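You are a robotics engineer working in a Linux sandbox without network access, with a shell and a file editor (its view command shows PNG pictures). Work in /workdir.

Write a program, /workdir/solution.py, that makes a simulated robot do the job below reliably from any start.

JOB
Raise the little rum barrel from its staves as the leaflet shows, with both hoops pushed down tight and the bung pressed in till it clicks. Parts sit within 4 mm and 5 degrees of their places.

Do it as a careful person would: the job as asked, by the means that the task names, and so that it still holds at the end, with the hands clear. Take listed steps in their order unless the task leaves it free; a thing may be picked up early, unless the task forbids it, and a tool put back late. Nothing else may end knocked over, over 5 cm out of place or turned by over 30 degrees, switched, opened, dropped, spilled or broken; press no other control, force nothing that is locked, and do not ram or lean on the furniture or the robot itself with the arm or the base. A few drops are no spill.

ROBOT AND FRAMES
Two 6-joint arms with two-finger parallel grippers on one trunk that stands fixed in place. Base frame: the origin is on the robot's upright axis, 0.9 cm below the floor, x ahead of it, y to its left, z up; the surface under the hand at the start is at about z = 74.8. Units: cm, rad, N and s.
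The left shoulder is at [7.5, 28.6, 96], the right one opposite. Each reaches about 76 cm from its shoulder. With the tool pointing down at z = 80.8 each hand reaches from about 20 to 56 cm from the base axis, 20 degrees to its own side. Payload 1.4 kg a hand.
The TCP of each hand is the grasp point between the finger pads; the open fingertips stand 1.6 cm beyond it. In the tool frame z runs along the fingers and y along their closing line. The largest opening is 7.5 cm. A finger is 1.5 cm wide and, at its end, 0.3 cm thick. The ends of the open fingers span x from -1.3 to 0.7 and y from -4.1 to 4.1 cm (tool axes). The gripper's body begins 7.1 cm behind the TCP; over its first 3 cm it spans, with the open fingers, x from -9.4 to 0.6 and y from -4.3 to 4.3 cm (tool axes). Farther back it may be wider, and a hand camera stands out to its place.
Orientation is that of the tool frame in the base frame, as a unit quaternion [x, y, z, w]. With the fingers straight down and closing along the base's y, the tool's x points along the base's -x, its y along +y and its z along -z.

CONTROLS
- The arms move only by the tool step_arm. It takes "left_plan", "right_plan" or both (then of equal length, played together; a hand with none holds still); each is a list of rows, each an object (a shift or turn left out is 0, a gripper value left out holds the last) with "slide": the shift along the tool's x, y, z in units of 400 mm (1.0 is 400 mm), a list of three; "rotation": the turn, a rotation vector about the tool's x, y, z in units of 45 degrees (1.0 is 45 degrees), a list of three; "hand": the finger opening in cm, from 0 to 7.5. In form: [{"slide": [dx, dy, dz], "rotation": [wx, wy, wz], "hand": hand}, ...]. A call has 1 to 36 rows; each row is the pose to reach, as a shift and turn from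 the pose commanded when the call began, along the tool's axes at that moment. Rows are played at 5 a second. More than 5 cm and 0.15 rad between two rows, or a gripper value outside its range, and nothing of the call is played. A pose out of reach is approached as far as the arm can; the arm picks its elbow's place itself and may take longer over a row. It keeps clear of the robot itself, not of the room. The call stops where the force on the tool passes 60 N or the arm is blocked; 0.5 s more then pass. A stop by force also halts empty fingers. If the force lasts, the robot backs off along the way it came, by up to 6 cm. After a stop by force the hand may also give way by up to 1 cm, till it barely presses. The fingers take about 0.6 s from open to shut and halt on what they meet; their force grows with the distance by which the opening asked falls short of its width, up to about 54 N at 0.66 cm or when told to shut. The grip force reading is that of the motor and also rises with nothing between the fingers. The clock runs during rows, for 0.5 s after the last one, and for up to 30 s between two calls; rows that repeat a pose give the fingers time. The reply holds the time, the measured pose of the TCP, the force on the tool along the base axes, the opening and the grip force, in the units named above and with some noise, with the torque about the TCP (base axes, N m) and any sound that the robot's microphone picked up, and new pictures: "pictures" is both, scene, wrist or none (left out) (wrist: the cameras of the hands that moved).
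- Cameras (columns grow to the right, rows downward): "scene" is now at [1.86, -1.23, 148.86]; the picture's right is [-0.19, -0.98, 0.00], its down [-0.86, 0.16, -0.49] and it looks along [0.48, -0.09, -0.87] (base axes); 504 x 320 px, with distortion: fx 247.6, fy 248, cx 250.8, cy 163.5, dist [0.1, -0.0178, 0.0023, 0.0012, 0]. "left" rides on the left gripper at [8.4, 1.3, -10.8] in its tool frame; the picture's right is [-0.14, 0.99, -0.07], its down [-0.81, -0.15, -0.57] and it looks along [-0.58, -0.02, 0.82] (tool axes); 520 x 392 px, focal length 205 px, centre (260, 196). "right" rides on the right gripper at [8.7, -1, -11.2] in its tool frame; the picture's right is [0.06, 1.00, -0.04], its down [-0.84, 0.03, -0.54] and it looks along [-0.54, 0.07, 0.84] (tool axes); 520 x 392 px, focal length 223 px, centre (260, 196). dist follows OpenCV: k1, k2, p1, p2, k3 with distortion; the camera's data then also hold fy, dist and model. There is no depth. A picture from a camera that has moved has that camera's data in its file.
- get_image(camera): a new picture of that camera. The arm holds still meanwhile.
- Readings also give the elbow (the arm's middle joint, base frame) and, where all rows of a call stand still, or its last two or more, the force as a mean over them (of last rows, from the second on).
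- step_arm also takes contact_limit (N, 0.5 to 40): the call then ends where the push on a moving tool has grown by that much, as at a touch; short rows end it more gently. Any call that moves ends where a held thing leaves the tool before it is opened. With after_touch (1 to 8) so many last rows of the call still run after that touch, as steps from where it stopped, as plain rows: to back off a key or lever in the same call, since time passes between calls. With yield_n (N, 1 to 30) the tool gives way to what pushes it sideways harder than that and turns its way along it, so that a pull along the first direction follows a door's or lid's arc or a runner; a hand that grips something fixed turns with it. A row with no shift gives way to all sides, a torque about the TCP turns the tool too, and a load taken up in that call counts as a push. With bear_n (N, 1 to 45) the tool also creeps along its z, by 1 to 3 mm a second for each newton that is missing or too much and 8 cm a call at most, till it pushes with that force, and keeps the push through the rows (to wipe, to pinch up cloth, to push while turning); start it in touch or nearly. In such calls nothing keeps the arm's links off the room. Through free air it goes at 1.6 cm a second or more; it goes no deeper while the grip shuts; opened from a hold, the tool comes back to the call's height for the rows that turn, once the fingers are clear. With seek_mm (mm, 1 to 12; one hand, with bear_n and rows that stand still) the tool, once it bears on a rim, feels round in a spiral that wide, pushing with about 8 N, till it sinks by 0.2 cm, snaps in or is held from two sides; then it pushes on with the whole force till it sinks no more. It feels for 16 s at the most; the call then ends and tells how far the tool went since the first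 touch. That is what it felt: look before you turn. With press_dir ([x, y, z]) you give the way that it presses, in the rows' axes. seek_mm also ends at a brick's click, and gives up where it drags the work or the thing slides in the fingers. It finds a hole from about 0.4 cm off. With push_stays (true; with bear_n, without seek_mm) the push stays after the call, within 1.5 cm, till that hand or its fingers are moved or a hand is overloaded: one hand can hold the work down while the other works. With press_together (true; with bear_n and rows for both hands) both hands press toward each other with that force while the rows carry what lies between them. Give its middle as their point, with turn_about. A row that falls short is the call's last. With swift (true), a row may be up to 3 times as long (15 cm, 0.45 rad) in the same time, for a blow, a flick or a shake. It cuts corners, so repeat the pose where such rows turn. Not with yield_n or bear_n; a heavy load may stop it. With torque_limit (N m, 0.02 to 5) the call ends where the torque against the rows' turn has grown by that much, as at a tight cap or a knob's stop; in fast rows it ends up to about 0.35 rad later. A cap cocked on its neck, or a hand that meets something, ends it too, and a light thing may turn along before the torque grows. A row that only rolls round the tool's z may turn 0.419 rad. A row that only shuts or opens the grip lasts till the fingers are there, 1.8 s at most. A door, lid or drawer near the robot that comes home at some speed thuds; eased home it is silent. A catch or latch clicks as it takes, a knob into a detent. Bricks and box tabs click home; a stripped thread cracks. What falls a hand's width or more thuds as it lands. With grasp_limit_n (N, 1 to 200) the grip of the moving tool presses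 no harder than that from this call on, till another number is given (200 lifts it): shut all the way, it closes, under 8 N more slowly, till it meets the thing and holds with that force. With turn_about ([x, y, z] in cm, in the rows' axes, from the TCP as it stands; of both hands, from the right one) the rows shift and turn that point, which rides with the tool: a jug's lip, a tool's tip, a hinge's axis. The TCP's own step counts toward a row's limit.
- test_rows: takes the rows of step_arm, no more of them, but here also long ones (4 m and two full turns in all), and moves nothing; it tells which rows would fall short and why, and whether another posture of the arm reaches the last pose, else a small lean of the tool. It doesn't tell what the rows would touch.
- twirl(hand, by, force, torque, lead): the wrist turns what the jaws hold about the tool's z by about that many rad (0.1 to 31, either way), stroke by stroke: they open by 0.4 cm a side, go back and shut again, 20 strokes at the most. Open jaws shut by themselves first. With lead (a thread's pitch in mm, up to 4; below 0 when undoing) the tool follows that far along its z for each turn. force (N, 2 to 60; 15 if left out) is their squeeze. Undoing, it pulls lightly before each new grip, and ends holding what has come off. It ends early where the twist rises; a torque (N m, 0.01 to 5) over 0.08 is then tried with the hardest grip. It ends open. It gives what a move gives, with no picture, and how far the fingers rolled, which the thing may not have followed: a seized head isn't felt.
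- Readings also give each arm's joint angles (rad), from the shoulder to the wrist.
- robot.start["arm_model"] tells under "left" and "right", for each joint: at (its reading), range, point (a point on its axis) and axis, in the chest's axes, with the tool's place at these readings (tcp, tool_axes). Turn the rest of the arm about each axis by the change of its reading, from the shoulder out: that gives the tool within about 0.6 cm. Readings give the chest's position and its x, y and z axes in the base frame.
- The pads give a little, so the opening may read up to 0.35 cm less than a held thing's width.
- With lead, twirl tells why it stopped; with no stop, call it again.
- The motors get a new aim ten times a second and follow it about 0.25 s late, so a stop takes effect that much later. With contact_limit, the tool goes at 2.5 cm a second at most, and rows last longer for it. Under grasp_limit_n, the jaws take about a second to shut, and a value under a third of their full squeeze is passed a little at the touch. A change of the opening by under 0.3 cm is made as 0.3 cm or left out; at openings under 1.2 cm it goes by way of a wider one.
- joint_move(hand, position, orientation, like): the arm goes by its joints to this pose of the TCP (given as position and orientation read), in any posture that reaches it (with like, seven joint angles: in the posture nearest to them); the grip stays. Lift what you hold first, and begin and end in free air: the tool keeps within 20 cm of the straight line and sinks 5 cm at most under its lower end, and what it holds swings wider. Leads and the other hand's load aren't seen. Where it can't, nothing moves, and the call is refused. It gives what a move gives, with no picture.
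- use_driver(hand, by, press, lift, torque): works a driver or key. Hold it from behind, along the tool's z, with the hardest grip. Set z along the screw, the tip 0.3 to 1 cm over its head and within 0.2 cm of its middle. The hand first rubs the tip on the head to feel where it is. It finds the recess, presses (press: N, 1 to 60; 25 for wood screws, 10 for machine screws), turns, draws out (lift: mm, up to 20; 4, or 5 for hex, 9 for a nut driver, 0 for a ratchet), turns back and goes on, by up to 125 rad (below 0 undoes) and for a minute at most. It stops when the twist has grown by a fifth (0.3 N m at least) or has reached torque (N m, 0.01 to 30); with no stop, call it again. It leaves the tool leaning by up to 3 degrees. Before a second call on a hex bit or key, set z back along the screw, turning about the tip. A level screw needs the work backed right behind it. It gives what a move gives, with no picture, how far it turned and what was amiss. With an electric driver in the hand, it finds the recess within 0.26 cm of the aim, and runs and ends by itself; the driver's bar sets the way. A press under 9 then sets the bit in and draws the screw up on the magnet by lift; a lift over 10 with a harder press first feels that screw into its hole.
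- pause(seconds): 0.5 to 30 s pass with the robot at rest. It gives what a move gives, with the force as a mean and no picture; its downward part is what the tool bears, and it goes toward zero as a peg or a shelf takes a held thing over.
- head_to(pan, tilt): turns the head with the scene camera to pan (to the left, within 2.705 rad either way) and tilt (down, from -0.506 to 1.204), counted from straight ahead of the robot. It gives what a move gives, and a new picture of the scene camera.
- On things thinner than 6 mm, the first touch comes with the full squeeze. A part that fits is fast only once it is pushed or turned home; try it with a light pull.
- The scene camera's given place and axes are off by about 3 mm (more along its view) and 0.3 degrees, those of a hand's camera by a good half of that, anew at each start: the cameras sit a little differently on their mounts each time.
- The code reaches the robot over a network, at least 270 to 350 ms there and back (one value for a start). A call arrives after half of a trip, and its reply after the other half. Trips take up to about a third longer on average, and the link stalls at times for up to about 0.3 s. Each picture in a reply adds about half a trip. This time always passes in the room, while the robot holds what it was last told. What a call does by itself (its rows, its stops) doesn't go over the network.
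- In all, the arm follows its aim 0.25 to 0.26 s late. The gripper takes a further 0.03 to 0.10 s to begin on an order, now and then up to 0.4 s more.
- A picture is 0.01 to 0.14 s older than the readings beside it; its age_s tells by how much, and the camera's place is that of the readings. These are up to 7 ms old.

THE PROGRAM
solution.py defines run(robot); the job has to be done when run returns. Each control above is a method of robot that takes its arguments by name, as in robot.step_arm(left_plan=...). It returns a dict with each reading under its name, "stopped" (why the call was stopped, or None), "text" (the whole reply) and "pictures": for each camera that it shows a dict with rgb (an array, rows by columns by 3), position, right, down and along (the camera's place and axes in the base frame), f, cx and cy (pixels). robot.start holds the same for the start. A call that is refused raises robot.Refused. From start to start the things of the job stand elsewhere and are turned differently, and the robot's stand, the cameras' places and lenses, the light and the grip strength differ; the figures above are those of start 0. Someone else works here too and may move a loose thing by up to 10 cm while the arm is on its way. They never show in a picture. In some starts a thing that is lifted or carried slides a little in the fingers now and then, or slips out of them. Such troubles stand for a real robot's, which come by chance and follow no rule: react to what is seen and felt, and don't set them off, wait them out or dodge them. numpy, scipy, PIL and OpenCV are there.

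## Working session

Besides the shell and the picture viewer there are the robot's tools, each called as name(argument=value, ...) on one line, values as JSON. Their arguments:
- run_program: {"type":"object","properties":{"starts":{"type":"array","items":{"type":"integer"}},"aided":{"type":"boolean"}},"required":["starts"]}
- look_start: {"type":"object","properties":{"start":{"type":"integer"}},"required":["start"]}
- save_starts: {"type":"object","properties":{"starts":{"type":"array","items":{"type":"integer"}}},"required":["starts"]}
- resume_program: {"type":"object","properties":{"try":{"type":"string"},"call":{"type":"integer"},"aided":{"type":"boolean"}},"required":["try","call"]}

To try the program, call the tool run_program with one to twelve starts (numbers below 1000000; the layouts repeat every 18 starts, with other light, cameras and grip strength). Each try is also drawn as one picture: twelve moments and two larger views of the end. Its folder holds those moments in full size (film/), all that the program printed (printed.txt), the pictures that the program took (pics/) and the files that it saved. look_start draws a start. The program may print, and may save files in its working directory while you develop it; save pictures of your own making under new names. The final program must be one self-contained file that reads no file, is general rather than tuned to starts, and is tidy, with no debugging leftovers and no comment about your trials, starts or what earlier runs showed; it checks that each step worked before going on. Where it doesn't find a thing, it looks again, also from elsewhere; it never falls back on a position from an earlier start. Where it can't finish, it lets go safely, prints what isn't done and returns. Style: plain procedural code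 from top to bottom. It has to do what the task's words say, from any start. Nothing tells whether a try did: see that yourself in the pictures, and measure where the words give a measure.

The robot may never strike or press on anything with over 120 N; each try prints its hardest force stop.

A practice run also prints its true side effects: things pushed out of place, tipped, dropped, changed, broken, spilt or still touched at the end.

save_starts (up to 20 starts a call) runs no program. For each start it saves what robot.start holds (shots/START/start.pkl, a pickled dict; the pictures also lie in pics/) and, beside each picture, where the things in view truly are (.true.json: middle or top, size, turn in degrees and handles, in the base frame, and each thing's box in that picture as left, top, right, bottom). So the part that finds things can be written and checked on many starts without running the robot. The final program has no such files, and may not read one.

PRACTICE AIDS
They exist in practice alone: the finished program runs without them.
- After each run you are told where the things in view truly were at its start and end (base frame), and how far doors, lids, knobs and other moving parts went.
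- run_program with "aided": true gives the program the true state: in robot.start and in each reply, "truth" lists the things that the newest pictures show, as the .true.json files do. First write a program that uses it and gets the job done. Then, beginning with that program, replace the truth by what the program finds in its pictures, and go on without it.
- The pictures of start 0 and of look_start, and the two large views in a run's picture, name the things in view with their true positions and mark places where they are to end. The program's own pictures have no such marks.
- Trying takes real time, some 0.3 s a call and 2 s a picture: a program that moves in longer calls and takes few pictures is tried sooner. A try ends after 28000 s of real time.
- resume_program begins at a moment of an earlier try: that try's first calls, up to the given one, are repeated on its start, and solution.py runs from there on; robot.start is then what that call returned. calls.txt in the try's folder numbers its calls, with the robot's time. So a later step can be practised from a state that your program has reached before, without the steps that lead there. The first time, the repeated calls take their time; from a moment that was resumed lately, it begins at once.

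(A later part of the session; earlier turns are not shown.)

```bash
cd /workdir && cat src/6_finding.py
```

```text
# ---------------------------------------------------------------- finding the things

STAVES = ("oak stave", "tap stave")
KINDS = (["foot", "leaflet"] + ["stave block"] * 2 + ["head"] + ["oak stave"] * 8
         + ["bung block", "wide hoop", "small hoop", "bung"])
ROUND = ("wide hoop", "small hoop", "bung")
YAW_RANGE = {"foot": 0.4, "head": 0.4, "bung block": 0.8, "leaflet": 0.6, "stave block": 1.6} | dict.fromkeys(ROUND, 0.01)
FROM_EDGE = {kind: shape["radius"] / 5 for kind, shape in SHAPES.items()} | {"leaflet": -6}      # of the table, at least
END_FOR_END = spin(EX, np.pi)
BOTH_WAYS = (pose(), END_FOR_END)
UPENDED = shift(0, 0, 2.82) @ END_FOR_END      # the bung on its cap
CELL = 0.5
IN_SHADE = np.array([STEEL, WALNUT, FELT, FELT, FELT, WALNUT, FELT, PAPER])     # what each paint may look like there
LEVEL, ANY_WAY = np.array([0.01, 0.01, 0.15, 1.2, 1.2, 0.15]), np.array([0.2, 0.2, 0.15, 0.8, 0.8, 0.6])


def known(w, *but):
    return [thing for thing in w["things"] if thing["T"] is not None and not any(thing is other for other in but)]


def loose(w, *kinds):
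    return [thing for thing in known(w) if thing["kind"] in kinds and thing["seat"] is None]


def the(w, kind):
    return next(thing for thing in w["things"] if thing["kind"] == kind)


def site_of(w):
    """Where on the table the foot stands, or last stood."""
    foot = the(w, "foot")
    return (foot["was"] if foot["T"] is None else foot["T"])[:2, 3]


def aloft(w, T):
    """Whether this pose is so high that a thing can rest there only on the barrel."""
    return T[2, 3] > w["table"] + 11.5 * w["size"]


def skin(w, thing):
    return apply(thing["T"], w["size"] * SHAPES[thing["kind"]]["skin"])


def find_table(w, views):
    """Notes the table's tone in each camera, and for each cell of the plan how far inside the table's edge it is."""
    for hand, arm in w["arms"].items():
        seen = [plan_view(view, tones(view["smooth"]), w["table"], 1.0)[plan_view(view, bluish(view), w["table"], 1.0) > 0]
                for view in views if view["hand"] == hand]
        arm["table tone"] = np.median(np.concatenate(seen), 0)
    bare = layer(views, [likeness(w, view)[TABLE] * view["clear"] for view in views], w["table"]) > 0.4
    bare = cv2.morphologyEx(bare.astype(np.uint8), cv2.MORPH_OPEN, np.ones((3, 3)))
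    _, patches, facts, _ = cv2.connectedComponentsWithStats(bare)
    top = np.zeros(bare.shape, np.uint8)
    cv2.fillConvexPoly(top, cv2.convexHull(cv2.findNonZero(np.uint8((patches > 0) & (facts[patches, -1] > 300)))), 1)
    w["inside"] = CELL * (cv2.distanceTransform(top, cv2.DIST_L2, 5) - cv2.distanceTransform(1 - top, cv2.DIST_L2, 5))


def inside_table(w, points):
    return sample(w["inside"] + 99, (points[..., 1::-1] - AREA[0, ::-1]) / CELL) - 99


def layer(views, images, height):
    """The mean, from 0 to 1, of what the views' images show at each cell of the plan at this height."""
    total, count = sum(plan_view(view, cv2.merge([image, 255 * view["clear"]]), height, CELL).astype(np.float32)
                       for view, image in zip(views, images)).transpose(2, 0, 1)
    return total / (count + 100)


def painted(w, view, things):
    """The paint that each pixel of the view should show."""
    outlines, planes, paints = faces_in_view(w, view, things)
    image = np.full(view["clear"].shape, TABLE, np.uint8)
    for face in np.argsort(dot(planes, rays(view, outlines.mean(1)))):
        cv2.fillConvexPoly(image, np.round(outlines[face]).astype(np.int32), int(paints[face]))
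    return image


def unexplained(w, view, things, covered):
    """The view's likeness to each paint and, as a last layer, the pixels that these things don't account for.

    Where they may be covered, they account only for the pixels that have their colour."""
    like, paint = likeness(w, view), painted(w, view, things)
    done = paint != TABLE
    if covered:
        done &= (np.take_along_axis(like, np.minimum(paint, PAPER)[None], 0)[0] > 60) | (paint > PAPER)
    free = view["clear"] > cv2.morphologyEx(np.uint8(done), cv2.MORPH_CLOSE, np.ones((5, 5)))
    return np.r_[np.where(free, like, np.minimum(like, 70) * view["clear"]), free[None]]


def probes(w, kind, turn, count):
    """Points on the side of a thing that is up when it is turned so, with their normals, paints and weights."""
    shape = SHAPES[kind]
    normal, paint = shape["normal"][shape["skin face"]], shape["paint"][shape["skin face"]]
    usable = (paint < BRASS) & (True if turn is None else (normal @ turn[2] > 0.1) & (shape["skin"] @ turn[2] < 8.5))
    paints = np.unique(paint[usable])
    picks = [w["dice"].choice(np.flatnonzero(usable & (paint == one)), count // len(paints)) for one in paints]
    weight = np.concatenate([np.full(len(pick), np.sqrt(np.sum(usable & (paint == one)))) for one, pick in zip(paints, picks)])
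    picks = np.concatenate(picks)
    return w["size"] * shape["skin"][picks], normal[picks], paint[picks], weight / weight.sum()


def attitudes(kind):
    """The ways in which such a thing may lie: its turn, and how far above the table."""
    if kind in STAVES:
        return [(spin(EY, np.pi / 2 + pitch) @ spin(EZ, roll), lift) for roll in (0, -0.6, 0.6, -1.2, 1.2, -1.9, 1.9, np.pi)
                for pitch, lift in ((0, 0), (0, 1.5), (0, 3), (0.2, 0), (0.2, 1.5), (0.4, 0))]
    if kind.endswith("block"):
        return [(pose(), 0), (spin(EY, np.pi / 2), 0), (spin(EY, np.pi), 0)]
    return [(pose(), 0)] + [(spin(EY, tilt), 0) for tilt in (1.11, np.pi / 2, np.pi) if kind == "bung"]


def rough_places(w, views, images, kind, count):
    """The poses on the table at which the colours in all views agree best with such a thing."""
    paints = [paint for paint in np.unique(SHAPES[kind]["paint"]) if paint < BRASS]
    heights = np.arange(0, 8.5, 0.75)
    volume = np.pad([[layer(views, [image[paint] for image in images], w["table"] + height) for height in heights]
                     for paint in paints], ((0, 0), (0, 0), (60, 60), (60, 60)))
    steps = np.array(volume.strides) // volume.itemsize
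    likely = cv2.dilate(volume.max((0, 1))[60:-60, 60:-60], np.ones([27 if kind in HOOPS else 17] * 2)) > 0.4
    cells = np.argwhere(likely & (w["inside"] > FROM_EDGE[kind]))
    cells = cells[(cells % (1 if kind in ROUND else 2) == 0).all(1)]
    best, poses = np.zeros(len(cells)), np.zeros((len(cells), 4, 4))
    for attitude, lift in attitudes(kind):
        body = apply(attitude, w["size"] * SHAPES[kind]["skin"])
        points, _, paint, weight = probes(w, kind, attitude[:3, :3], 120 if kind == "leaflet" else 36)
        points = apply(attitude, points)
        beside = np.repeat(points, 8, 0) + 2 * unit(w["dice"].normal(size=(8 * len(points), 3)) * [1, 1, 0])
        beside = w["dice"].choice(beside[cKDTree(body[:, :2]).query(beside[:, :2])[0] > 0.6], len(points) // 2)
        points, weight = np.r_[points, beside], np.r_[weight, np.full(len(beside), -0.6 / len(beside))]
        paint = np.searchsorted(paints, np.r_[paint, np.full(len(beside), paint[weight.argmax()])])
        most = YAW_RANGE.get(kind, 3.14) if attitude[2, 2] ** 2 > 0.9 else 3.14
        for yaw in np.arange(-most, most, np.pi / 18):
            T = shift(0, 0, lift - body[:, 2].min()) @ spin(EZ, yaw)
            x, y, z = np.round(apply(T, points) / [CELL, CELL, heights[1]]).astype(int).T
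            offsets = np.c_[paint, z.clip(0, len(heights) - 1), x, y] @ steps
            score = volume.ravel()[((cells + 60) @ steps[2:])[:, None] + offsets] @ weight.astype(np.float32)
            poses[score > best], best = T @ attitude, np.maximum(score, best)
    poses[:, :3, 3] += np.c_[AREA[0] + CELL * cells, np.full(len(cells), w["table"])]
    return list(poses[peaks(cells, best, 0.15, count)])


def peaks(cells, scores, least, count):
    chosen = []
    while len(chosen) < count and scores.max(initial=0) > least:
        chosen.append(scores.argmax())
        scores = scores * (norm(cells - cells[chosen[-1]]) * CELL > 3)
    return chosen


def standing_places(w, views, images):
    """Poses of staves that seem to stand on end."""
    wood = [image[[OAK, CHAR, WALNUT, FELT]].max(0) for image in images]
    tall = np.mean([cv2.dilate(layer(views, wood, w["table"] + height), np.ones((2, 2))) for height in (4, 7, 10, 13)], 0)
    cells, probe, places = np.argwhere(w["inside"] > 2), probes(w, "oak stave", None, 160), []
    for cell in cells[peaks(cells, (tall - 0.5 * cv2.blur(tall, (21, 21)))[w["inside"] > 2], 0.42, 3)]:
        yaw, out, aside = grid(np.arange(0, 6.2, 0.3), [-0.3, 0.5, 1.3], [-1, 0, 1])
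        poses = shift(*AREA[0] + CELL * cell, w["table"] + 8.2) @ spin(EZ, yaw) @ shift(out, aside)
        scores = colour_scores(w, views, images, "oak stave", poses, probe)
        places += [poses[scores.argmax()]] if scores.max() > 0.3 else []
    slot, yaw = grid(BLOCK_SLOTS, [-np.pi / 2, np.pi / 2])
    in_slot = shift(*w["size"] * np.array([1.31, 0, 7])) @ spin(EY, 0.03)
    slots = {"stave block": shift(0, w["size"] * slot) @ spin(EZ, yaw) @ in_slot,
             "foot": stave_seat(w, np.arange(0, 8, 0.5 if the(w, "foot")["seat"] is None else 1), lean=0.02)}
    for poses in [thing["T"] @ slots[thing["kind"]] for thing in known(w) if thing["kind"] in slots and thing["T"][2, 2] > 0.9]:
        places += list(poses[colour_scores(w, views, images, "oak stave", poses, probe) > 0.3])
    return places


def colour_scores(w, views, images, kind, poses, probe):
    """For each pose, from 0 to 1: how well the pictures show the thing's paints there, and other ones around it."""
    shape, turns = SHAPES[kind], poses[:, :3, :3].transpose(0, 2, 1)
    points, normals, paint, weight = probe
    rim = np.linspace(0, len(shape["edge"]) - 1, 100).astype(int)
    rim_normals = shape["normal"][shape["edge faces"][:, rim]]
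    points = apply(poses, np.r_[points, w["size"] * shape["edge"][rim] + 0.5 * unit(rim_normals.sum(0))]).astype(np.float32)
    normals, rim_normals = (normals @ turns).astype(np.float32), (rim_normals[:, None] @ turns).astype(np.float32)
    paint = np.r_[paint, shape["paint"][shape["edge faces"][0, rim]]]
    shaded = np.where(np.pad(normals[..., 2] < 0.45, ((0, 0), (0, 100))), IN_SHADE[paint], paint)
    sums = np.array([[0], [0.05], [1], [2]]) + np.zeros(len(poses))
    for view, image in zip(views, images):
        sight = points - view["T"][:3, 3].astype(np.float32)
        u, v = np.moveaxis(np.clip(pixels(view, sight @ view["T"][:3, :3].astype(np.float32)) + 0.5, 0,
                                   np.array(image.shape[:0:-1]) - 1).astype(int), -1, 0)
        like, clear = np.maximum(image[paint, v, u], image[shaded, v, u]) / np.float32(255), image[-1, v, u]
        shown = np.maximum(-dot(unit(sight[:, :-100]), normals), 0) * np.maximum(clear[:, :-100], 0.15)
        outline = np.not_equal(*(dot(rim_normals, sight[:, -100:]) < 0)) * clear[:, -100:]
        sums += [shown * np.where(clear, like, 0.3)[:, :-100] @ weight, shown @ weight, dot(outline, like[:, -100:]),
                 outline.sum(1)]
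    return sums[0] / sums[1] * (1 - 0.7 * sums[2] / sums[3])


def search_colours(w, views, images, thing, spread):
    """Moves a thing, by about this spread, to where its colours fit best. Gives that score."""
    probe = probes(w, thing["kind"], None, 160)
    middle, scatter = np.zeros(6), np.eye(6)
    for _ in range(8):
        tries = w["dice"].multivariate_normal(middle, scatter, 80)
        poses = pose(spin(tries[:, :3] * spread[:3])[:, :3, :3] @ thing["T"][:3, :3],
                     thing["T"][:3, 3] + tries[:, 3:] * spread[3:])
        scores = colour_scores(w, views, images, thing["kind"], poses, probe)
        good = tries[np.argsort(0.002 * dot(tries, tries) - scores)[:12]]
        middle, scatter = good.mean(0), 0.8 * (good - middle).T @ (good - middle) / len(good) + 0.1 * scatter
    thing["T"] = nudged(thing["T"], middle * spread)
    return scores.max()


def views_of(views, point, count):
    """The numbers of the views that show this place best."""
    around = point + 4 * np.transpose(grid([-1, 0, 1], [-1, 0, 1], [0]))
    merit = np.array([sample(view["clear"], pixels(view, apply(inverse(view["T"]), around))).mean()
                      / norm(view["T"][:3, 3] - point) for view in views])
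    return [k for k in np.argsort(-merit)[:count] if merit[k] >= 0.3 * merit.max()]


def overlap(w, thing, other):
    """The share of a thing's skin that lies on the other's."""
    return np.mean(cKDTree(skin(w, other)).query(skin(w, thing)[::5], distance_upper_bound=0.5)[0] < 0.5)


def floating(w, thing, others, gap):
    """Whether a thing would lie neither well on the table, within this gap, nor on or near any of the others."""
    own = skin(w, thing)[::5]
    return (inside_table(w, thing["T"][:3, 3]) < FROM_EDGE[thing["kind"]] and thing["kind"] != "leaflet"
            or own[:, 2].min() > w["table"] + gap and all(cdist(own, skin(w, other)[::3]).min() > 1 for other in others))


def try_place(w, views, images, kind, T, others, spread):
    """Fits such a thing from this rough pose on. Its merit tells how well colours and edges bear it out."""
    guess = {"kind": kind, "T": T}
    chosen = views_of(views, T[:3, 3], 7)
    views, images = [views[k] for k in chosen], [images[k] for k in chosen]
    guess["colour"] = search_colours(w, views, images, guess, spread)
    others = [other for other in others if norm(other["T"][:3, 3] - T[:3, 3]) < 25]
    guess["support"] = settle(w, views, guess, others, (16, 10, 5) if kind == "leaflet" else (8, 5, 3, 2), spread)
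    guess["merit"] = (guess["colour"] + 2 * guess["support"]) / 3 + 0.2 * (kind == "leaflet")
    if kind == "bung":      # its cap looks alike either way up, and little of it shows in the head
        guess["merit"] += 0.1 if aloft(w, T) else 0.05 - 0.1 * min(abs(skin(w, guess)[:, 2].min() - w["table"]), 1)
    return guess


def find_things(w, views, kinds, keenness=0):
    """Looks in these views for such things whose place is not known; the keener, the more places it tries."""
    for kind in dict.fromkeys(kinds):
        lost = [thing for thing in w["things"] if thing["T"] is None and thing["kind"] == kind]
        if not lost:
            continue
        images = [unexplained(w, view, known(w), kind != "bung" or keenness == 1) for view in views]
        for image in images if keenness else ():
            image[OAK:-1] = np.maximum(image[OAK:-1], (255 - image[TABLE]) // 4 * (1 + keenness) * image[-1])
        places = rough_places(w, views, images, kind, len(lost) + 3 + 5 * keenness)
        if kind in STAVES:
            places = standing_places(w, views, images) + places
        if kind == "bung":
            places = [T for T in places if abs(T[2, 2]) < 0.9] + [shift(*apply(T, 1.8 * EZ)[:2], w["table"]) @ way
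                                                                  for T in places for way in (pose(), UPENDED)]
        if kind in SEAT_HEIGHTS and the(w, "foot")["T"] is not None and "was" in lost[0]:
            poses = on_the_way_down(w, kind, 5 if kind == "wide hoop" else 1.6, lost[0]["was"])
            places += list(poses[np.argsort(-colour_scores(w, views, images, kind, poses, probes(w, kind, None, 160)))[:4]])
        if kind == "leaflet":
            places = [T @ pose(np.eye(3) * scale / w["size"]) for T in places[:2] for scale in (1.0, 1.05, 1.1)]
        places += [thing["was"] @ shift(*step * (EZ if kind in STAVES else EY)) for thing in lost if "was" in thing
                   for step in (0, -2.5, 2.5)]
        guesses = []
        for T in places:
            if kind in ("leaflet", "bung") or sum(guess["merit"] > 0.72 for guess in guesses) < len(lost):
                level = keenness < 1 if kind == "foot" else kind not in PARTS or abs(T[2, 2]) > 0.9 and T[2, 3] < w["table"] + 5
                spread = LEVEL if level else ANY_WAY / 4 if kind == "bung" and aloft(w, T) else ANY_WAY
                guess = try_place(w, views, images, kind, T, known(w), spread)
                twins = [other for other in guesses + known(w) if overlap(w, guess, other) > 0.3 and other.get("seat") != "head"]
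                if all(guess["merit"] > twin.get("merit", np.inf) for twin in twins):
                    guesses = [other for other in guesses if not any(other is twin for twin in twins)] + [guess]
        for guess in guesses:
            others = known(w) + [other for other in guesses if other is not guess and other["merit"] > 0.5]
            guess["merit"] -= 0.3 * floating(w, guess, others, 1.5 + 1.5 * keenness)
        guesses.sort(key=lambda guess: -guess["merit"])
        w["dbg"].append((kind, [(g["colour"], g["support"], g.get("margin", 0)) for g in guesses]))  # DEV
        for thing, guess in zip(lost, guesses):
            if guess["merit"] > 0.6 - 0.05 * keenness:
                put(w, thing, guess["T"], [0.02] * 3 + [0.3] * 3)
                if "was" in thing and norm(thing["was"][:3, 3] - thing["T"][:3, 3]) > 2.5:
                    thing["missed"].clear()


def end_signs(w, views, thing):
    """By how much a stave fits the views better as it is believed to be than end for end."""
    views = [views[k] for k in views_of(views, thing["T"][:3, 3], 7)]
    others = [other for other in known(w, thing) if norm(other["T"][:3, 3] - thing["T"][:3, 3]) < 25]
    same, turned = (settle(w, views, {"kind": "oak stave", "T": thing["T"] @ turn}, others, (4, 2, 2), ANY_WAY / 3)
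                    for turn in BOTH_WAYS)
    return same - turned


def put(w, thing, T, spread):
    """Believes the thing to be at this pose, give or take the spread."""
    thing["T"], hand = T, holder(w, thing)
    forget(w, thing["terms"], spread)
    if hand:
        w["arms"][hand]["grip"] = inverse(tool(w, hand)) @ T


def lose(thing):
    thing.update(was=thing["T"], T=None, seat=None, sought=0, ends=0, tap=np.zeros(2), kind=thing["kind"].replace("tap", "oak"))


def tap_signs(w, views, things):
    """For each of these staves, both ways round: how often the views show brass where its tap would be, less how often none."""
    points = np.concatenate([apply(thing["T"] @ turn, w["size"] * TAP_POINTS) for thing in things for turn in BOTH_WAYS])
    plain = [thing | {"kind": thing["kind"].replace("tap", "oak")} for thing in known(w)]
    signs = -10.0 * (points[:, 2] < w["table"] - 0.6) * (inside_table(w, points) > 0)
    for view in views:
        ahead, eye = apply(inverse(view["T"]), points), view["T"][:3, 3]
        spots = pixels(view, ahead)
        depth, _ = first_hits(view, faces_in_view(w, view, plain), spots)
        behind = eye + (points - eye) * (w["table"] - eye[2]) / np.minimum(points[:, 2:] - eye[2], -0.01)
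        paint, tone = painted(w, view, plain), tones(view["smooth"]) - w["arms"][view["hand"]]["table tone"]
        bare, oak = (sample(cv2.erode(np.uint8(paint == one), np.ones((7, 7))), spots) for one in (TABLE, OAK))
        warmth = sample(cv2.dilate(tone @ np.float32([0, 0.4, 1]), np.ones((3, 3))), spots)
        glints = sample(cv2.morphologyEx(tone[..., 0], cv2.MORPH_GRADIENT, np.ones((5, 5))), spots)
        brass = np.where(oak, np.minimum(2 * glints - 0.5, 0.5),
                         np.clip(5 * (warmth - 0.3), -1, bare * (inside_table(w, behind) > 2)))
        signs += sample(view["clear"], spots) * (depth > ahead[:, 2]) * (ahead[:, 2] > 2) * brass
    return signs.reshape(len(things), 2, -1).mean(2)


def study_staves(w, views, things):
    """Adds what the views tell about which way round these staves are and which has the tap. Tells whether a belief changed."""
    changed, things = False, [thing for thing in things if thing["kind"] in STAVES]
    for thing, signs in zip(things, tap_signs(w, views, things) if things else ()):
        thing["tap"] = thing["tap"] + signs
        thing["ends"] += end_signs(w, views, thing) + 0.1 * signs.clip(0, 2) @ [1, -1]
        if thing["ends"] < 0:
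            put(w, thing, thing["T"] @ END_FOR_END, ANY_WAY / 4)
            thing["ends"], thing["tap"], changed = -thing["ends"], thing["tap"][::-1], True
    staves = [thing for thing in known(w) if thing["kind"] in STAVES]
    for thing in staves:
        kind = STAVES[bool(thing is max(staves, key=lambda one: one["tap"][0]) and (thing["tap"][0] > -1 or len(staves) == 8))]
        thing["kind"], changed = kind, changed or kind != thing["kind"]
    say("  study", *["%s %d %.1f/%.1f" % (t["kind"][0], 100 * t["ends"], *t["tap"]) for t in things]) if DEV.get("live") else 0  # DEV
    return changed


def hooped(w, thing):
    """Whether this is a stave that the wide hoop holds in its place."""
    return thing["kind"] in STAVES and None not in (thing["seat"], the(w, "foot")["seat"], the(w, "wide hoop")["seat"])


def take_stock(w, views):
    """Checks the things against these views, and finds those that are missing or have been moved.
    A missing hoop may cover the barrel, so it is sought before the parts in their places are doubted."""
    for keenness in range(4):
        fit_world(w, views, (4, 2), PLAY, 60)
        covered = keenness == 0 and any(the(w, kind)["T"] is None for kind in HOOPS)
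        for thing in known(w, the(w, "leaflet")):
            built_in = thing["seat"] is not None or aloft(w, thing["T"])
            least = 0.35 * (not covered) if built_in else 0.5 if thing["kind"] in HOOPS else 0.73
            if keenness < 2 and thing["support"] < least and thing["shown"] > 40 and not (holder(w, thing) or hooped(w, thing)):
                lose(thing)
        if keenness == 3 or len(known(w)) == len(KINDS):
            break
        find_things(w, views, KINDS, keenness)
    study_staves(w, views, loose(w, *STAVES))


def find_size(w, views):
    """Finds the size that the parts come in, from the staves."""
    find_things(w, views, ["oak stave"])
    forget(w, [SIZE_TERM], 0.05)
    fit_world(w, views, (8, 6, 4, 3), PLAY / 3, 45)
    for thing in known(w):
        lose(thing)
```

save_starts(starts=[158,159,161,163,165,167,169])

```text
shots/158: start.pkl, pics/000_scene.true.json, pics/000_right.true.json, pics/000_left.true.json
shots/159: start.pkl, pics/000_scene.true.json, pics/000_right.true.json, pics/000_left.true.json
shots/161: start.pkl, pics/000_scene.true.json, pics/000_right.true.json, pics/000_left.true.json
shots/163: start.pkl, pics/000_scene.true.json, pics/000_right.true.json, pics/000_left.true.json
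shots/165: start.pkl, pics/000_scene.true.json, pics/000_right.true.json, pics/000_left.true.json
shots/167: start.pkl, pics/000_scene.true.json, pics/000_right.true.json, pics/000_left.true.json
shots/169: start.pkl, pics/000_scene.true.json, pics/000_right.true.json, pics/000_left.true.json
```

```bash
cd /workdir && for s in 158 159 160 161 162 163 164 165 166 167 168 169; do echo $s $(ls runs/057_start$s/pics | wc -l) $(ls runs/057_start$s/pics/*t.png | sed 's/.*\///' | sort -n | tail -1) $(stat -c %y runs/057_start$s/pics/$(ls runs/057_start$s/pics | sort -n | tail -1) | cut -c12-19) $(stat -c %y runs/057_start$s/printed.txt | cut -c12-19); done; sed -n 1,12p runs/057_start158/calls.txt; ls runs/057_start158; cat runs/057_start158/pics/$(ls runs/057_start158/pics | grep json | sort -n | tail -1)
```

```text
158 1136 1527_right.png 00:00:00 15:54:00
159 1640 2196_right.png 00:00:00 16:35:33
160 1138 1359_right.png 00:00:00 15:51:49
161 1414 1920_right.png 00:00:00 16:14:45
162 1430 1798_right.png 00:00:00 15:42:01
163 1924 2519_right.png 00:00:00 16:45:10
164 1162 1372_right.png 00:00:00 15:09:53
165 1116 1578_right.png 00:00:00 16:00:59
166 1578 2000_right.png 00:00:00 15:50:14
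167 1334 2006_right.png 00:00:00 16:11:34
168 1198 1421_right.png 00:00:00 16:01:51
169 3056 3745_right.png 00:00:00 18:40:27
1 1.6 s joint_move
2 3.3 s joint_move
3 5.3 s joint_move
4 5.7 s get_image
5 7.9 s joint_move
6 8.3 s get_image
7 10.4 s joint_move
8 10.8 s get_image
9 12.9 s joint_move
10 13.3 s get_image
11 15.2 s joint_move
12 15.6 s get_image
calls.txt
film
film.png
pics
printed.txt
solution.py
{"position": [25.74, -54.25, 117.67], "right": [-0.808, 0.1923, -0.557], "down": [-0.0704, 0.907, 0.4153], "along": [0.5851, 0.3747, -0.7193], "f": 225.1, "cx": 260.0, "cy": 196.0, "age_s": 0.12}
```

View /workdir/runs/057_start158/film.png

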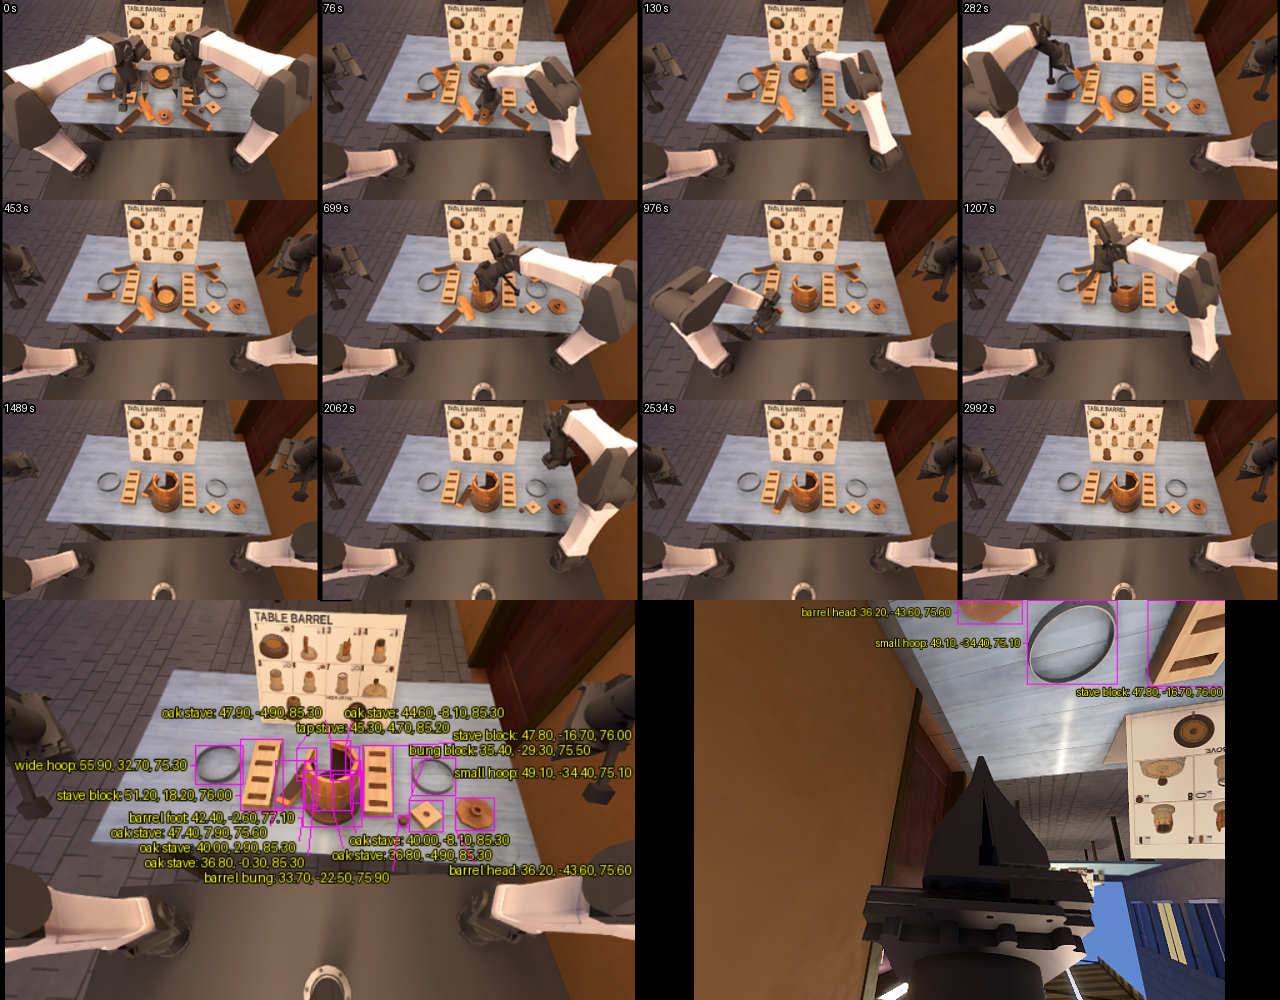

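View /workdir/runs/057_start159/film.png

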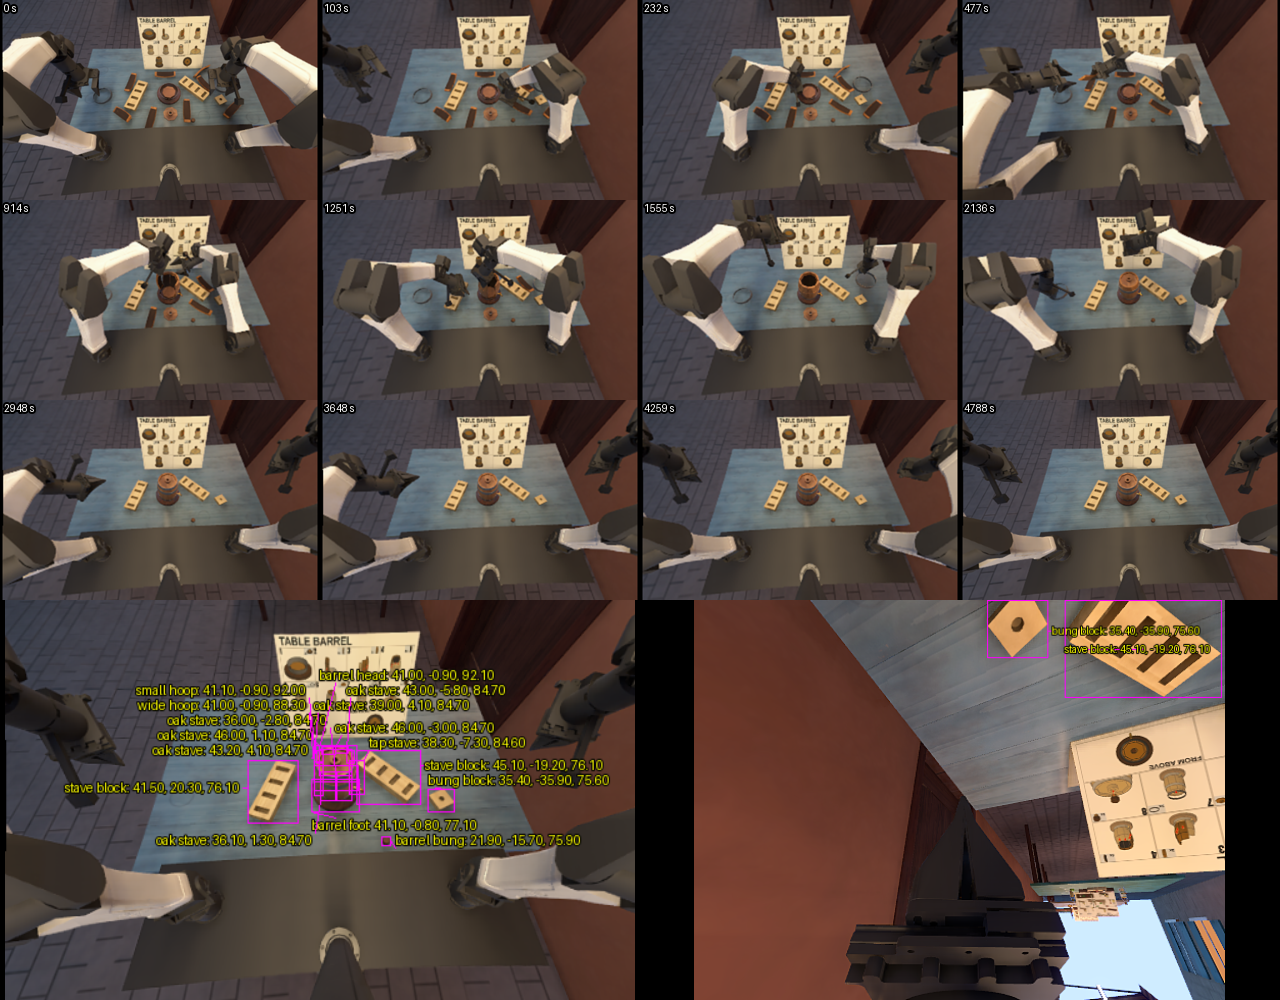

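View /workdir/runs/057_start165/film.png

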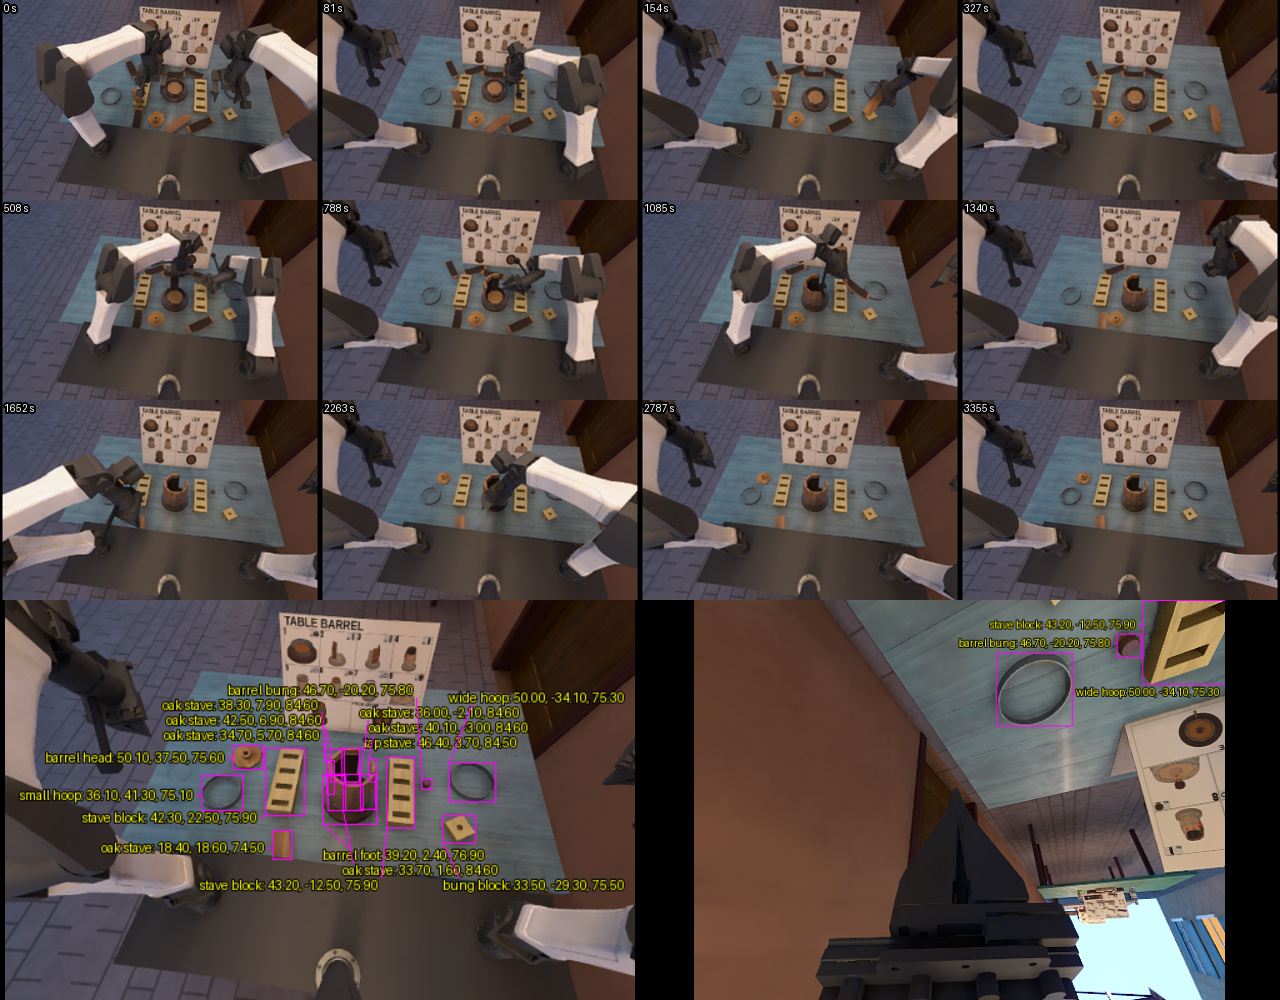

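View /workdir/runs/057_start167/film.png

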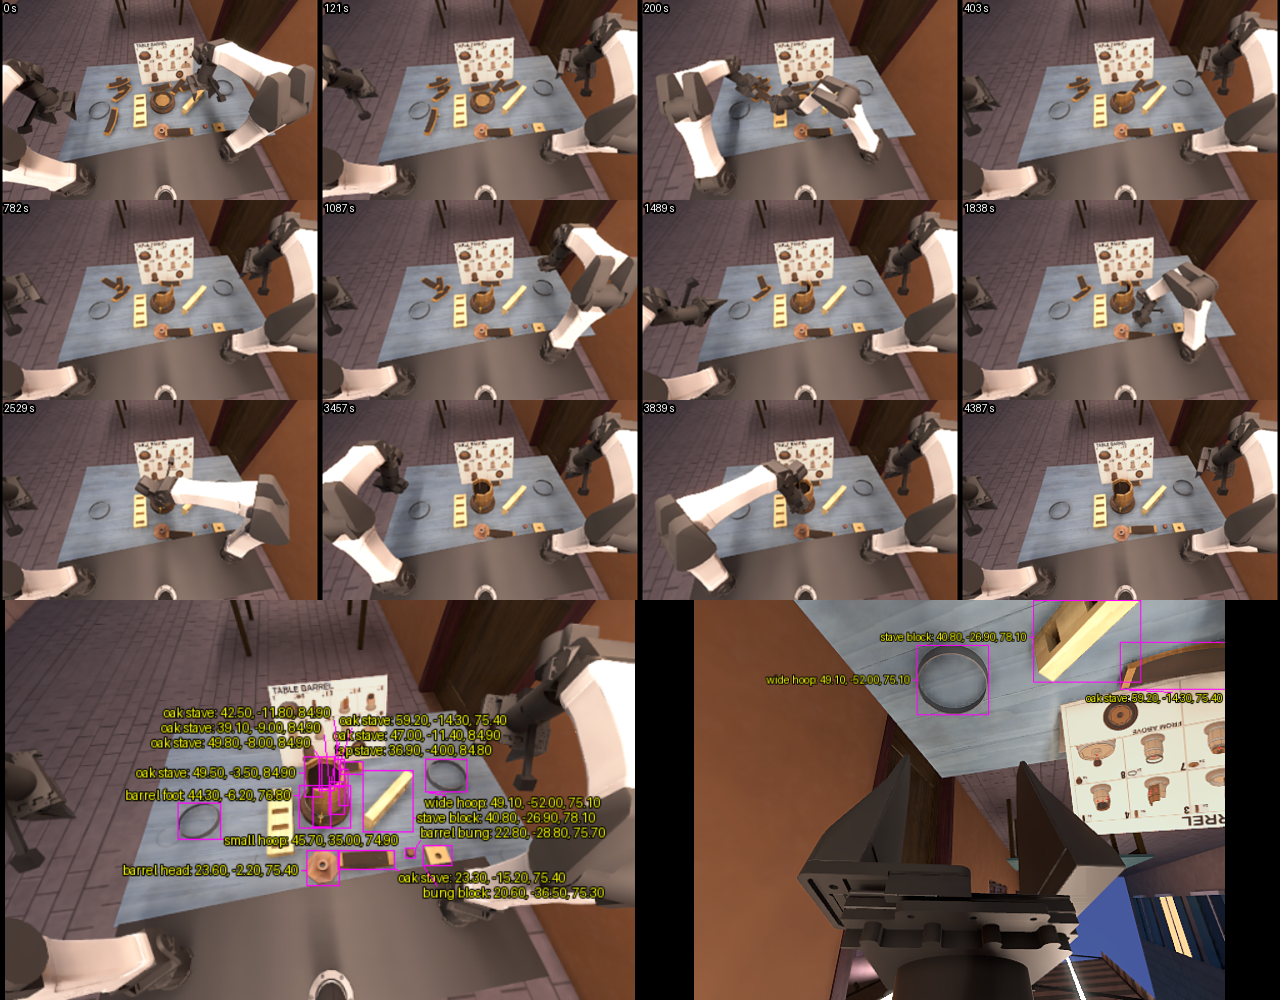

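```bash
cd /workdir && cat src/5_fitting.py src/4_vision.py
```

```text
# ---------------------------------------------------------------- fitting shapes to the edges in pictures

def cut_at_lens(quads):
    """Draws the corners that lie behind the camera along their edges to just before it."""
    before, after = np.roll(quads, 1, 1), np.roll(quads, -1, 1)
    run = np.where(before[..., 2:] > after[..., 2:], before, after) - quads
    return quads + run * np.clip((1.1 - quads[..., 2:]) / np.maximum(run[..., 2:], 1e-6), 0, 1)


def turned_faces(view, shape, T, size):
    """A body's faces that are turned to the camera: their outlines in the picture, planes and paints."""
    T = inverse(view["T"]) @ T
    quads, normal = apply(T, size * shape["quads"].reshape(-1, 3)).reshape(-1, 4, 3), shape["normal"] @ T[:3, :3].T
    reach = dot(normal, quads[:, 0] + quads[:, 2]) / 2
    quads = cut_at_lens(quads) if quads[..., 2].min() < 1 else quads
    front = (reach < 0) & (quads[..., 2].min(1) > 1)
    return pixels(view, quads[front]), normal[front] / reach[front, None], shape["paint"][front]


def faces_in_view(w, view, things, more=None):
    faces = [turned_faces(view, SHAPES[thing["kind"]], thing["T"], w["size"]) for thing in things]
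    return [np.concatenate(column) for column in zip(more or view["other hand"], *faces)]


def first_hits(view, faces, spots):
    """Depth and paint of the nearest face behind each spot of the picture."""
    depth, seen = np.full(len(spots), np.inf), np.full(len(spots), TABLE)
    low, high = faces[0].min(1).astype(np.float32), faces[0].max(1).astype(np.float32)
    near = np.flatnonzero(((low < spots.max(0, initial=0)) & (high > spots.min(0, initial=9999))).all(1))
    u, v = spots.astype(np.float32).T[..., None]
    spot, face = np.nonzero((u > low[near, 0]) & (u < high[near, 0]) & (v > low[near, 1]) & (v < high[near, 1]))
    outline, plane, paint = (column[near[face]] for column in faces)
    x, y = (outline - spots[spot, None]).T
    inside = np.flatnonzero((x * np.roll(y, -1, 0) <= y * np.roll(x, -1, 0) + 1e-6).all(0))
    distance = 1 / dot(plane[inside], rays(view, spots[spot[inside]]))
    order = np.argsort(-distance)
    depth[spot[inside][order]], seen[spot[inside][order]] = distance[order], paint[inside][order]
    return depth, seen


def edge_matches(w, view, faces, thing, reach):
    """For the points of a thing's edges that the view should show: the picture's edges within reach across them."""
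    shape, T = SHAPES[thing["kind"]], inverse(view["T"]) @ thing["T"]
    points = apply(T, w["size"] * shape["edge"])
    facing = dot((shape["normal"] @ T[:3, :3].T)[shape["edge faces"]], points) < 0
    spots = pixels(view, points)
    keep = np.flatnonzero(((facing[0] != facing[1]) | (facing[0] & shape["crease"])) & (points[:, 2] > 2)
                          & (sample(view["clear"], spots) > 0))
    if len(keep) < 4:
        return None
    along = unit(pixels(view, points[keep] + 0.01 * shape["edge way"][keep] @ T[:3, :3].T) - spots[keep])
    points, spots, across = points[keep], spots[keep], along @ [[0, 1], [-1, 0]]
    depth, paint = (column.reshape(2, -1)
                    for column in first_hits(view, faces, np.r_[spots - 0.3 * across, spots + 0.3 * across]))
    keep = (depth.max(0) > points[:, 2] - 0.25) & (paint < BRASS).all(0)
    if keep.sum() < 4:
        return None
    points, spots, along, across, paint = points[keep], spots[keep], along[keep], across[keep], paint[:, keep]
    sight, eye = points @ view["T"][:3, :3].T, view["T"][:3, 3]
    behind = eye + sight * (w["table"] - eye[2]) / np.minimum(sight[:, 2:], -0.01)
    before_room = (paint == TABLE).any(0) & (inside_table(w, behind) < 0)
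    steps = np.arange(-reach - 1.5, reach + 1.6, 0.5)
    line = spots[:, None] + steps[:, None] * across[:, None]
    colour = sum(sample(view["smooth"], line + side * along[:, None]) for side in (-1.2, 0, 1.2)) / 3
    sharp = norm(colour[:, 2:] - colour[:, :-2])
    tone = tones(colour) * CONTRAST
    jump = tone[:, 4:] - tone[:, :-4]
    palette = PALETTE * CONTRAST
    plain = before_room | (paint[0] == paint[1]) | (paint == STEEL).any(0) & (paint != OAK).all(0)
    due = unit(palette[paint[1]] - palette[paint[0]])
    agree = np.where(plain[:, None], 0.6, np.clip(0.4 + dot(unit(jump), due[:, None]), 0, 1))
    before, here, after = sharp[:, :-2], sharp[:, 1:-1], sharp[:, 2:]
    quality = dot(jump, jump) / (dot(jump, jump) + 0.2 ** 2) * agree * (here > before) * (here >= after)
    quality *= sample(view["clear"], line[:, 2:-2])
    offset = steps[2:-2] + 0.25 * (after - before) / np.maximum(2 * here - before - after, abs(after - before) + 1e-6)
    best = np.argsort(-quality, 1)[:, :4]
    pull = np.c_[across, -dot(across, points[:, :2]) / points[:, 2]] * (view["f"] / points[:, 2:]) @ view["T"][:3, :3].T
    lever = apply(view["T"], points) - thing["T"][:3, 3]
    return {"offset": np.take_along_axis(offset, best, 1), "quality": np.take_along_axis(quality, best, 1),
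            "by thing": np.c_[np.cross(lever, pull), pull], "by size": dot(lever, pull),
            "by camera": -np.c_[np.cross(sight, pull), pull], "plain": plain,
            "spots": spots,  # DEV
            "trust": np.full(len(points), 1 / (2 + len(points) / 25))}


def joined(matches):
    return {name: np.concatenate([match[name] for match in matches]) for name in matches[0]}


def best_change(found, slope, stiffness, drift, reach):
    """The change that lays the edge points on the picture's edges, its covariance, and how well each point fits."""
    change = np.zeros(len(drift))
    for blur in np.geomspace(reach / 2.5, max(reach / 6, 0.5), 5):
        miss = found["offset"] - (slope @ change)[:, None]
        chance = found["quality"] * np.exp(-0.5 * (miss / blur / 1.3) ** 2)
        share = chance / (chance.sum(1, keepdims=True) + 0.15) * found["trust"][:, None] / blur ** 2
        doubt = np.linalg.inv(slope.T * share.sum(1) @ slope + stiffness)
        change += doubt @ (slope.T @ dot(share, miss) - stiffness @ (drift + change))
    return change, doubt, chance.max(1)


def support(plain, fits):
    """The share of a thing's edges that the pictures show where they should be; faint edges count less."""
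    weight = np.where(plain, 0.25, 1.0)
    return dot(weight, np.minimum(fits / 0.4, 1)) / (weight.sum() + 2)


def settle(w, views, thing, others, reaches, spread):
    """Moves a thing to where its edges fit the views best, and gives their support there."""
    first, share, thing["shown"] = thing["T"], 0.0, 0
    rest = [faces_in_view(w, view, others) for view in views]
    for reach in reaches:
        matches = [edge_matches(w, view, faces_in_view(w, view, [thing], faces), thing, reach)
                   for view, faces in zip(views, rest)]
        if not any(matches):
            return 0.0
        found = joined([match for match in matches if match])
        change, _, fits = best_change(found, found["by thing"], np.diag(spread ** -2), difference(thing["T"], first), reach)
        thing["T"], thing["shown"], share = nudged(thing["T"], change), len(fits), support(found["plain"], fits)
    return share


def holder(w, thing):
    return next((hand for hand in HANDS if w["arms"][hand]["held"] is thing), None)


def thing_slopes(w, thing, count):
    """How a thing's pose changes with the world's terms; those of a held thing are its pose in the hand."""
    slopes, hand = np.zeros((6, count)), holder(w, thing)
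    slopes[:, thing["terms"]] = np.eye(6)
    if hand:
        terms = error_terms(w, hand, w["arms"][hand]["read"], w["arms"][hand]["way"])
        slopes[:, thing["terms"]] = np.kron(np.eye(2), tool(w, hand)[:3, :3])
        slopes[:, ARM_TERMS[hand]] = jacobian(hand, joints(w, hand), thing["T"][:3, 3]) @ terms
    return slopes


def fit_world(w, views, reaches, play, distance):
    """Corrects the arms' errors, the parts' size and the poses of all things within this distance of the cameras.

    Each thing is left with the number of its edge points in view and with their support."""
    own = len(w["doubt"])
    count = own + 6 * len(views)
    stiffness = np.diag(np.r_[np.zeros(own), np.tile(play, len(views)) ** -2])
    stiffness[:own, :own] = np.linalg.inv(w["doubt"])
    drift = np.zeros(count)
    for reach in reaches:
        matches, slopes, moves = [], [], np.zeros((len(views), 6, count))
        for number, view in enumerate(views):
            moves[number][:, ARM_TERMS[view["hand"]]], moves[number][:, own + 6 * number + np.arange(6)] = camera_slopes(w, view)
            near = [thing for thing in known(w) if thing["kind"] != "leaflet" and in_sight(view, thing, distance)]
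            faces = faces_in_view(w, view, near)
            for thing in near:
                match = edge_matches(w, view, faces, thing, reach)
                if match:
                    matches.append(match | {"owner": np.full(len(match["trust"]), thing["terms"][0])})
                    slopes.append(match["by camera"] @ moves[number] + match["by thing"] @ thing_slopes(w, thing, count))
                    slopes[-1][:, SIZE_TERM] = match["by size"]
        for thing in w["things"]:
            thing["shown"], thing["support"] = 0, 0.0
        if not matches:
            return
        found = joined(matches)
        change, doubt, fits = best_change(found, np.concatenate(slopes), stiffness, drift, reach)
        drift += change
        w["doubt"] = (doubt + doubt.T)[:own, :own] / 2
        w["size"] *= 1 + change[SIZE_TERM]
        for view, move in zip(views, moves):
            view["T"] = nudged(view["T"], move @ change)
        for hand, arm in w["arms"].items():
            arm["errors"] += change[ARM_TERMS[hand]]
            if arm["held"]:
                arm["grip"] = nudged(arm["grip"], change[arm["held"]["terms"]])
        for thing in known(w):
            its = found["owner"] == thing["terms"][0]
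            thing["T"] = nudged(thing["T"], change[thing["terms"]])
            thing["shown"], thing["support"] = its.sum(), support(found["plain"][its], fits[its])
        carry_along(w)


def in_sight(view, thing, distance):
    middle, radius = apply(inverse(view["T"]), thing["T"][:3, 3]), SHAPES[thing["kind"]]["radius"]
    return norm(middle) < distance and (abs(middle[:2]) < middle[2] * view["centre"] / view["f"] + 1.5 * radius).all()


# ---------------------------------------------------------------- pictures

CONTRAST = np.array([1.0, 2.0, 2.0], np.float32)
# Each paint's tones, counted from those of the table, and their spread.
PALETTE, PALETTE_SPREAD = np.array([[[-0.03, 0.00, 0.00], [0.20, 0.05, 0.05]], [[-0.25, 0.45, 0.43], [0.27, 0.07, 0.20]],
                                    [[-0.78, 0.33, 0.20], [0.18, 0.06, 0.12]], [[-0.65, 0.09, 0.02], [0.28, 0.06, 0.05]],
                                    [[-0.60, 0.38, 0.22], [0.33, 0.11, 0.15]], [[0.12, 0.28, 0.36], [0.28, 0.07, 0.12]],
                                    [[-1.10, 0.20, 0.05], [0.30, 0.07, 0.06]], [[0.35, 0.19, 0.16], [0.22, 0.06, 0.07]]],
                                   np.float32).transpose(1, 0, 2)


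def rays(view, spots):
    return np.concatenate([(spots - view["centre"]) / view["f"], np.ones(spots.shape[:-1] + (1,))], -1)


def pixels(view, points):
    """Where points, given in the camera's frame, lie in the picture."""
    return points[..., :2] / np.maximum(points[..., 2:], 0.01) * view["f"] + view["centre"]


def sample(image, spots):
    """The image's values at these spots; zero outside it."""
    flat = np.clip(spots.reshape(-1, 2), -9, 9999).astype(np.float32)
    sheet = np.pad(flat, ((0, 256 - len(flat) % 256), (0, 0))).reshape(-1, 256, 2)
    values = cv2.remap(image, sheet, None, cv2.INTER_LINEAR).reshape((-1,) + image.shape[2:])
    return values[:len(flat)].reshape(spots.shape[:-1] + image.shape[2:])


def tones(rgb):
    """Lightness, redness and yellowness, as logarithms."""
    red, green, blue = np.moveaxis(np.log(rgb + np.float32(10)), -1, 0)
    return np.stack([(red + green + blue) / 3, red - green, green - blue], -1)


def new_view(w, hand, picture):
    arm = w["arms"][hand]
    view = {"hand": hand, "rgb": np.ascontiguousarray(picture["rgb"], np.uint8), "f": picture["f"],
            "centre": np.array([picture["cx"], picture["cy"]]) - 0.5, "T": tool(w, hand) @ mount(w, hand),
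            "read": arm["read"], "way": arm["way"], "terms": error_terms(w, hand, arm["read"], arm["way"])}
    view["open"] = np.ones(view["rgb"].shape[:2], np.uint8)
    for quad in apply(inverse(mount(w, hand)), gripper_shape(arm["opening"])["quads"]):
        outline = np.concatenate([quad + share * (np.roll(quad, 1, 0) - quad) for share in np.arange(0, 1, 0.1)])
        outline = outline[outline[:, 2] > 0.5]
        if len(outline):
            cv2.fillConvexPoly(view["open"], cv2.convexHull(pixels(view, outline).astype(np.int32)), 0)
    view["smooth"] = cv2.GaussianBlur(view["rgb"].astype(np.float32), (0, 0), 0.6)
    view["clear"] = cv2.erode(view["open"], np.ones((5, 5)), borderValue=0)
    other = OTHER[hand]
    centres, radii = arm_balls(other, joints(w, other), 0)
    for centre, radius in zip(apply(inverse(view["T"]), centres[-13:]), radii[-13:]):
        if centre[2] > radius:
            ball = pixels(view, centre + radius * unit(np.transpose(grid(*[[-1, -0.4, 0.4, 1]] * 3))))
            cv2.fillConvexPoly(view["clear"], cv2.convexHull(ball.astype(np.int32)), 0)
    view["other hand"] = turned_faces(view, gripper_shape(w["arms"][other]["opening"]), tool(w, other), 1.0)
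    return view


def bluish(view):
    """Where the picture is bluer than the grey gripper in it."""
    tone = tones(view["smooth"])
    warmth = (tone - np.median(tone[view["open"] == 0], 0)) @ [0, 1, 1]
    return (cv2.blur((warmth < -0.12).astype(np.float32), (7, 7)) > 0.8).astype(np.uint8) * view["open"]


def likeness(w, view):
    """For each pixel and paint, from 0 to 255: how much the pixel looks like that paint."""
    if "like" not in view:
        tone = tones(view["smooth"]) - w["arms"][view["hand"]]["table tone"]
        like = np.array([np.exp(-0.3 * dot(*[(tone - mean) / spread] * 2)) for mean, spread in zip(PALETTE, PALETTE_SPREAD)])
        view["like"] = (255 * like / (like.max(0) + 0.03)).astype(np.uint8)
        view["like"][PAPER] = cv2.morphologyEx(cv2.medianBlur(view["like"][PAPER], 5), cv2.MORPH_CLOSE, np.ones((25, 25)))
    return view["like"]
```

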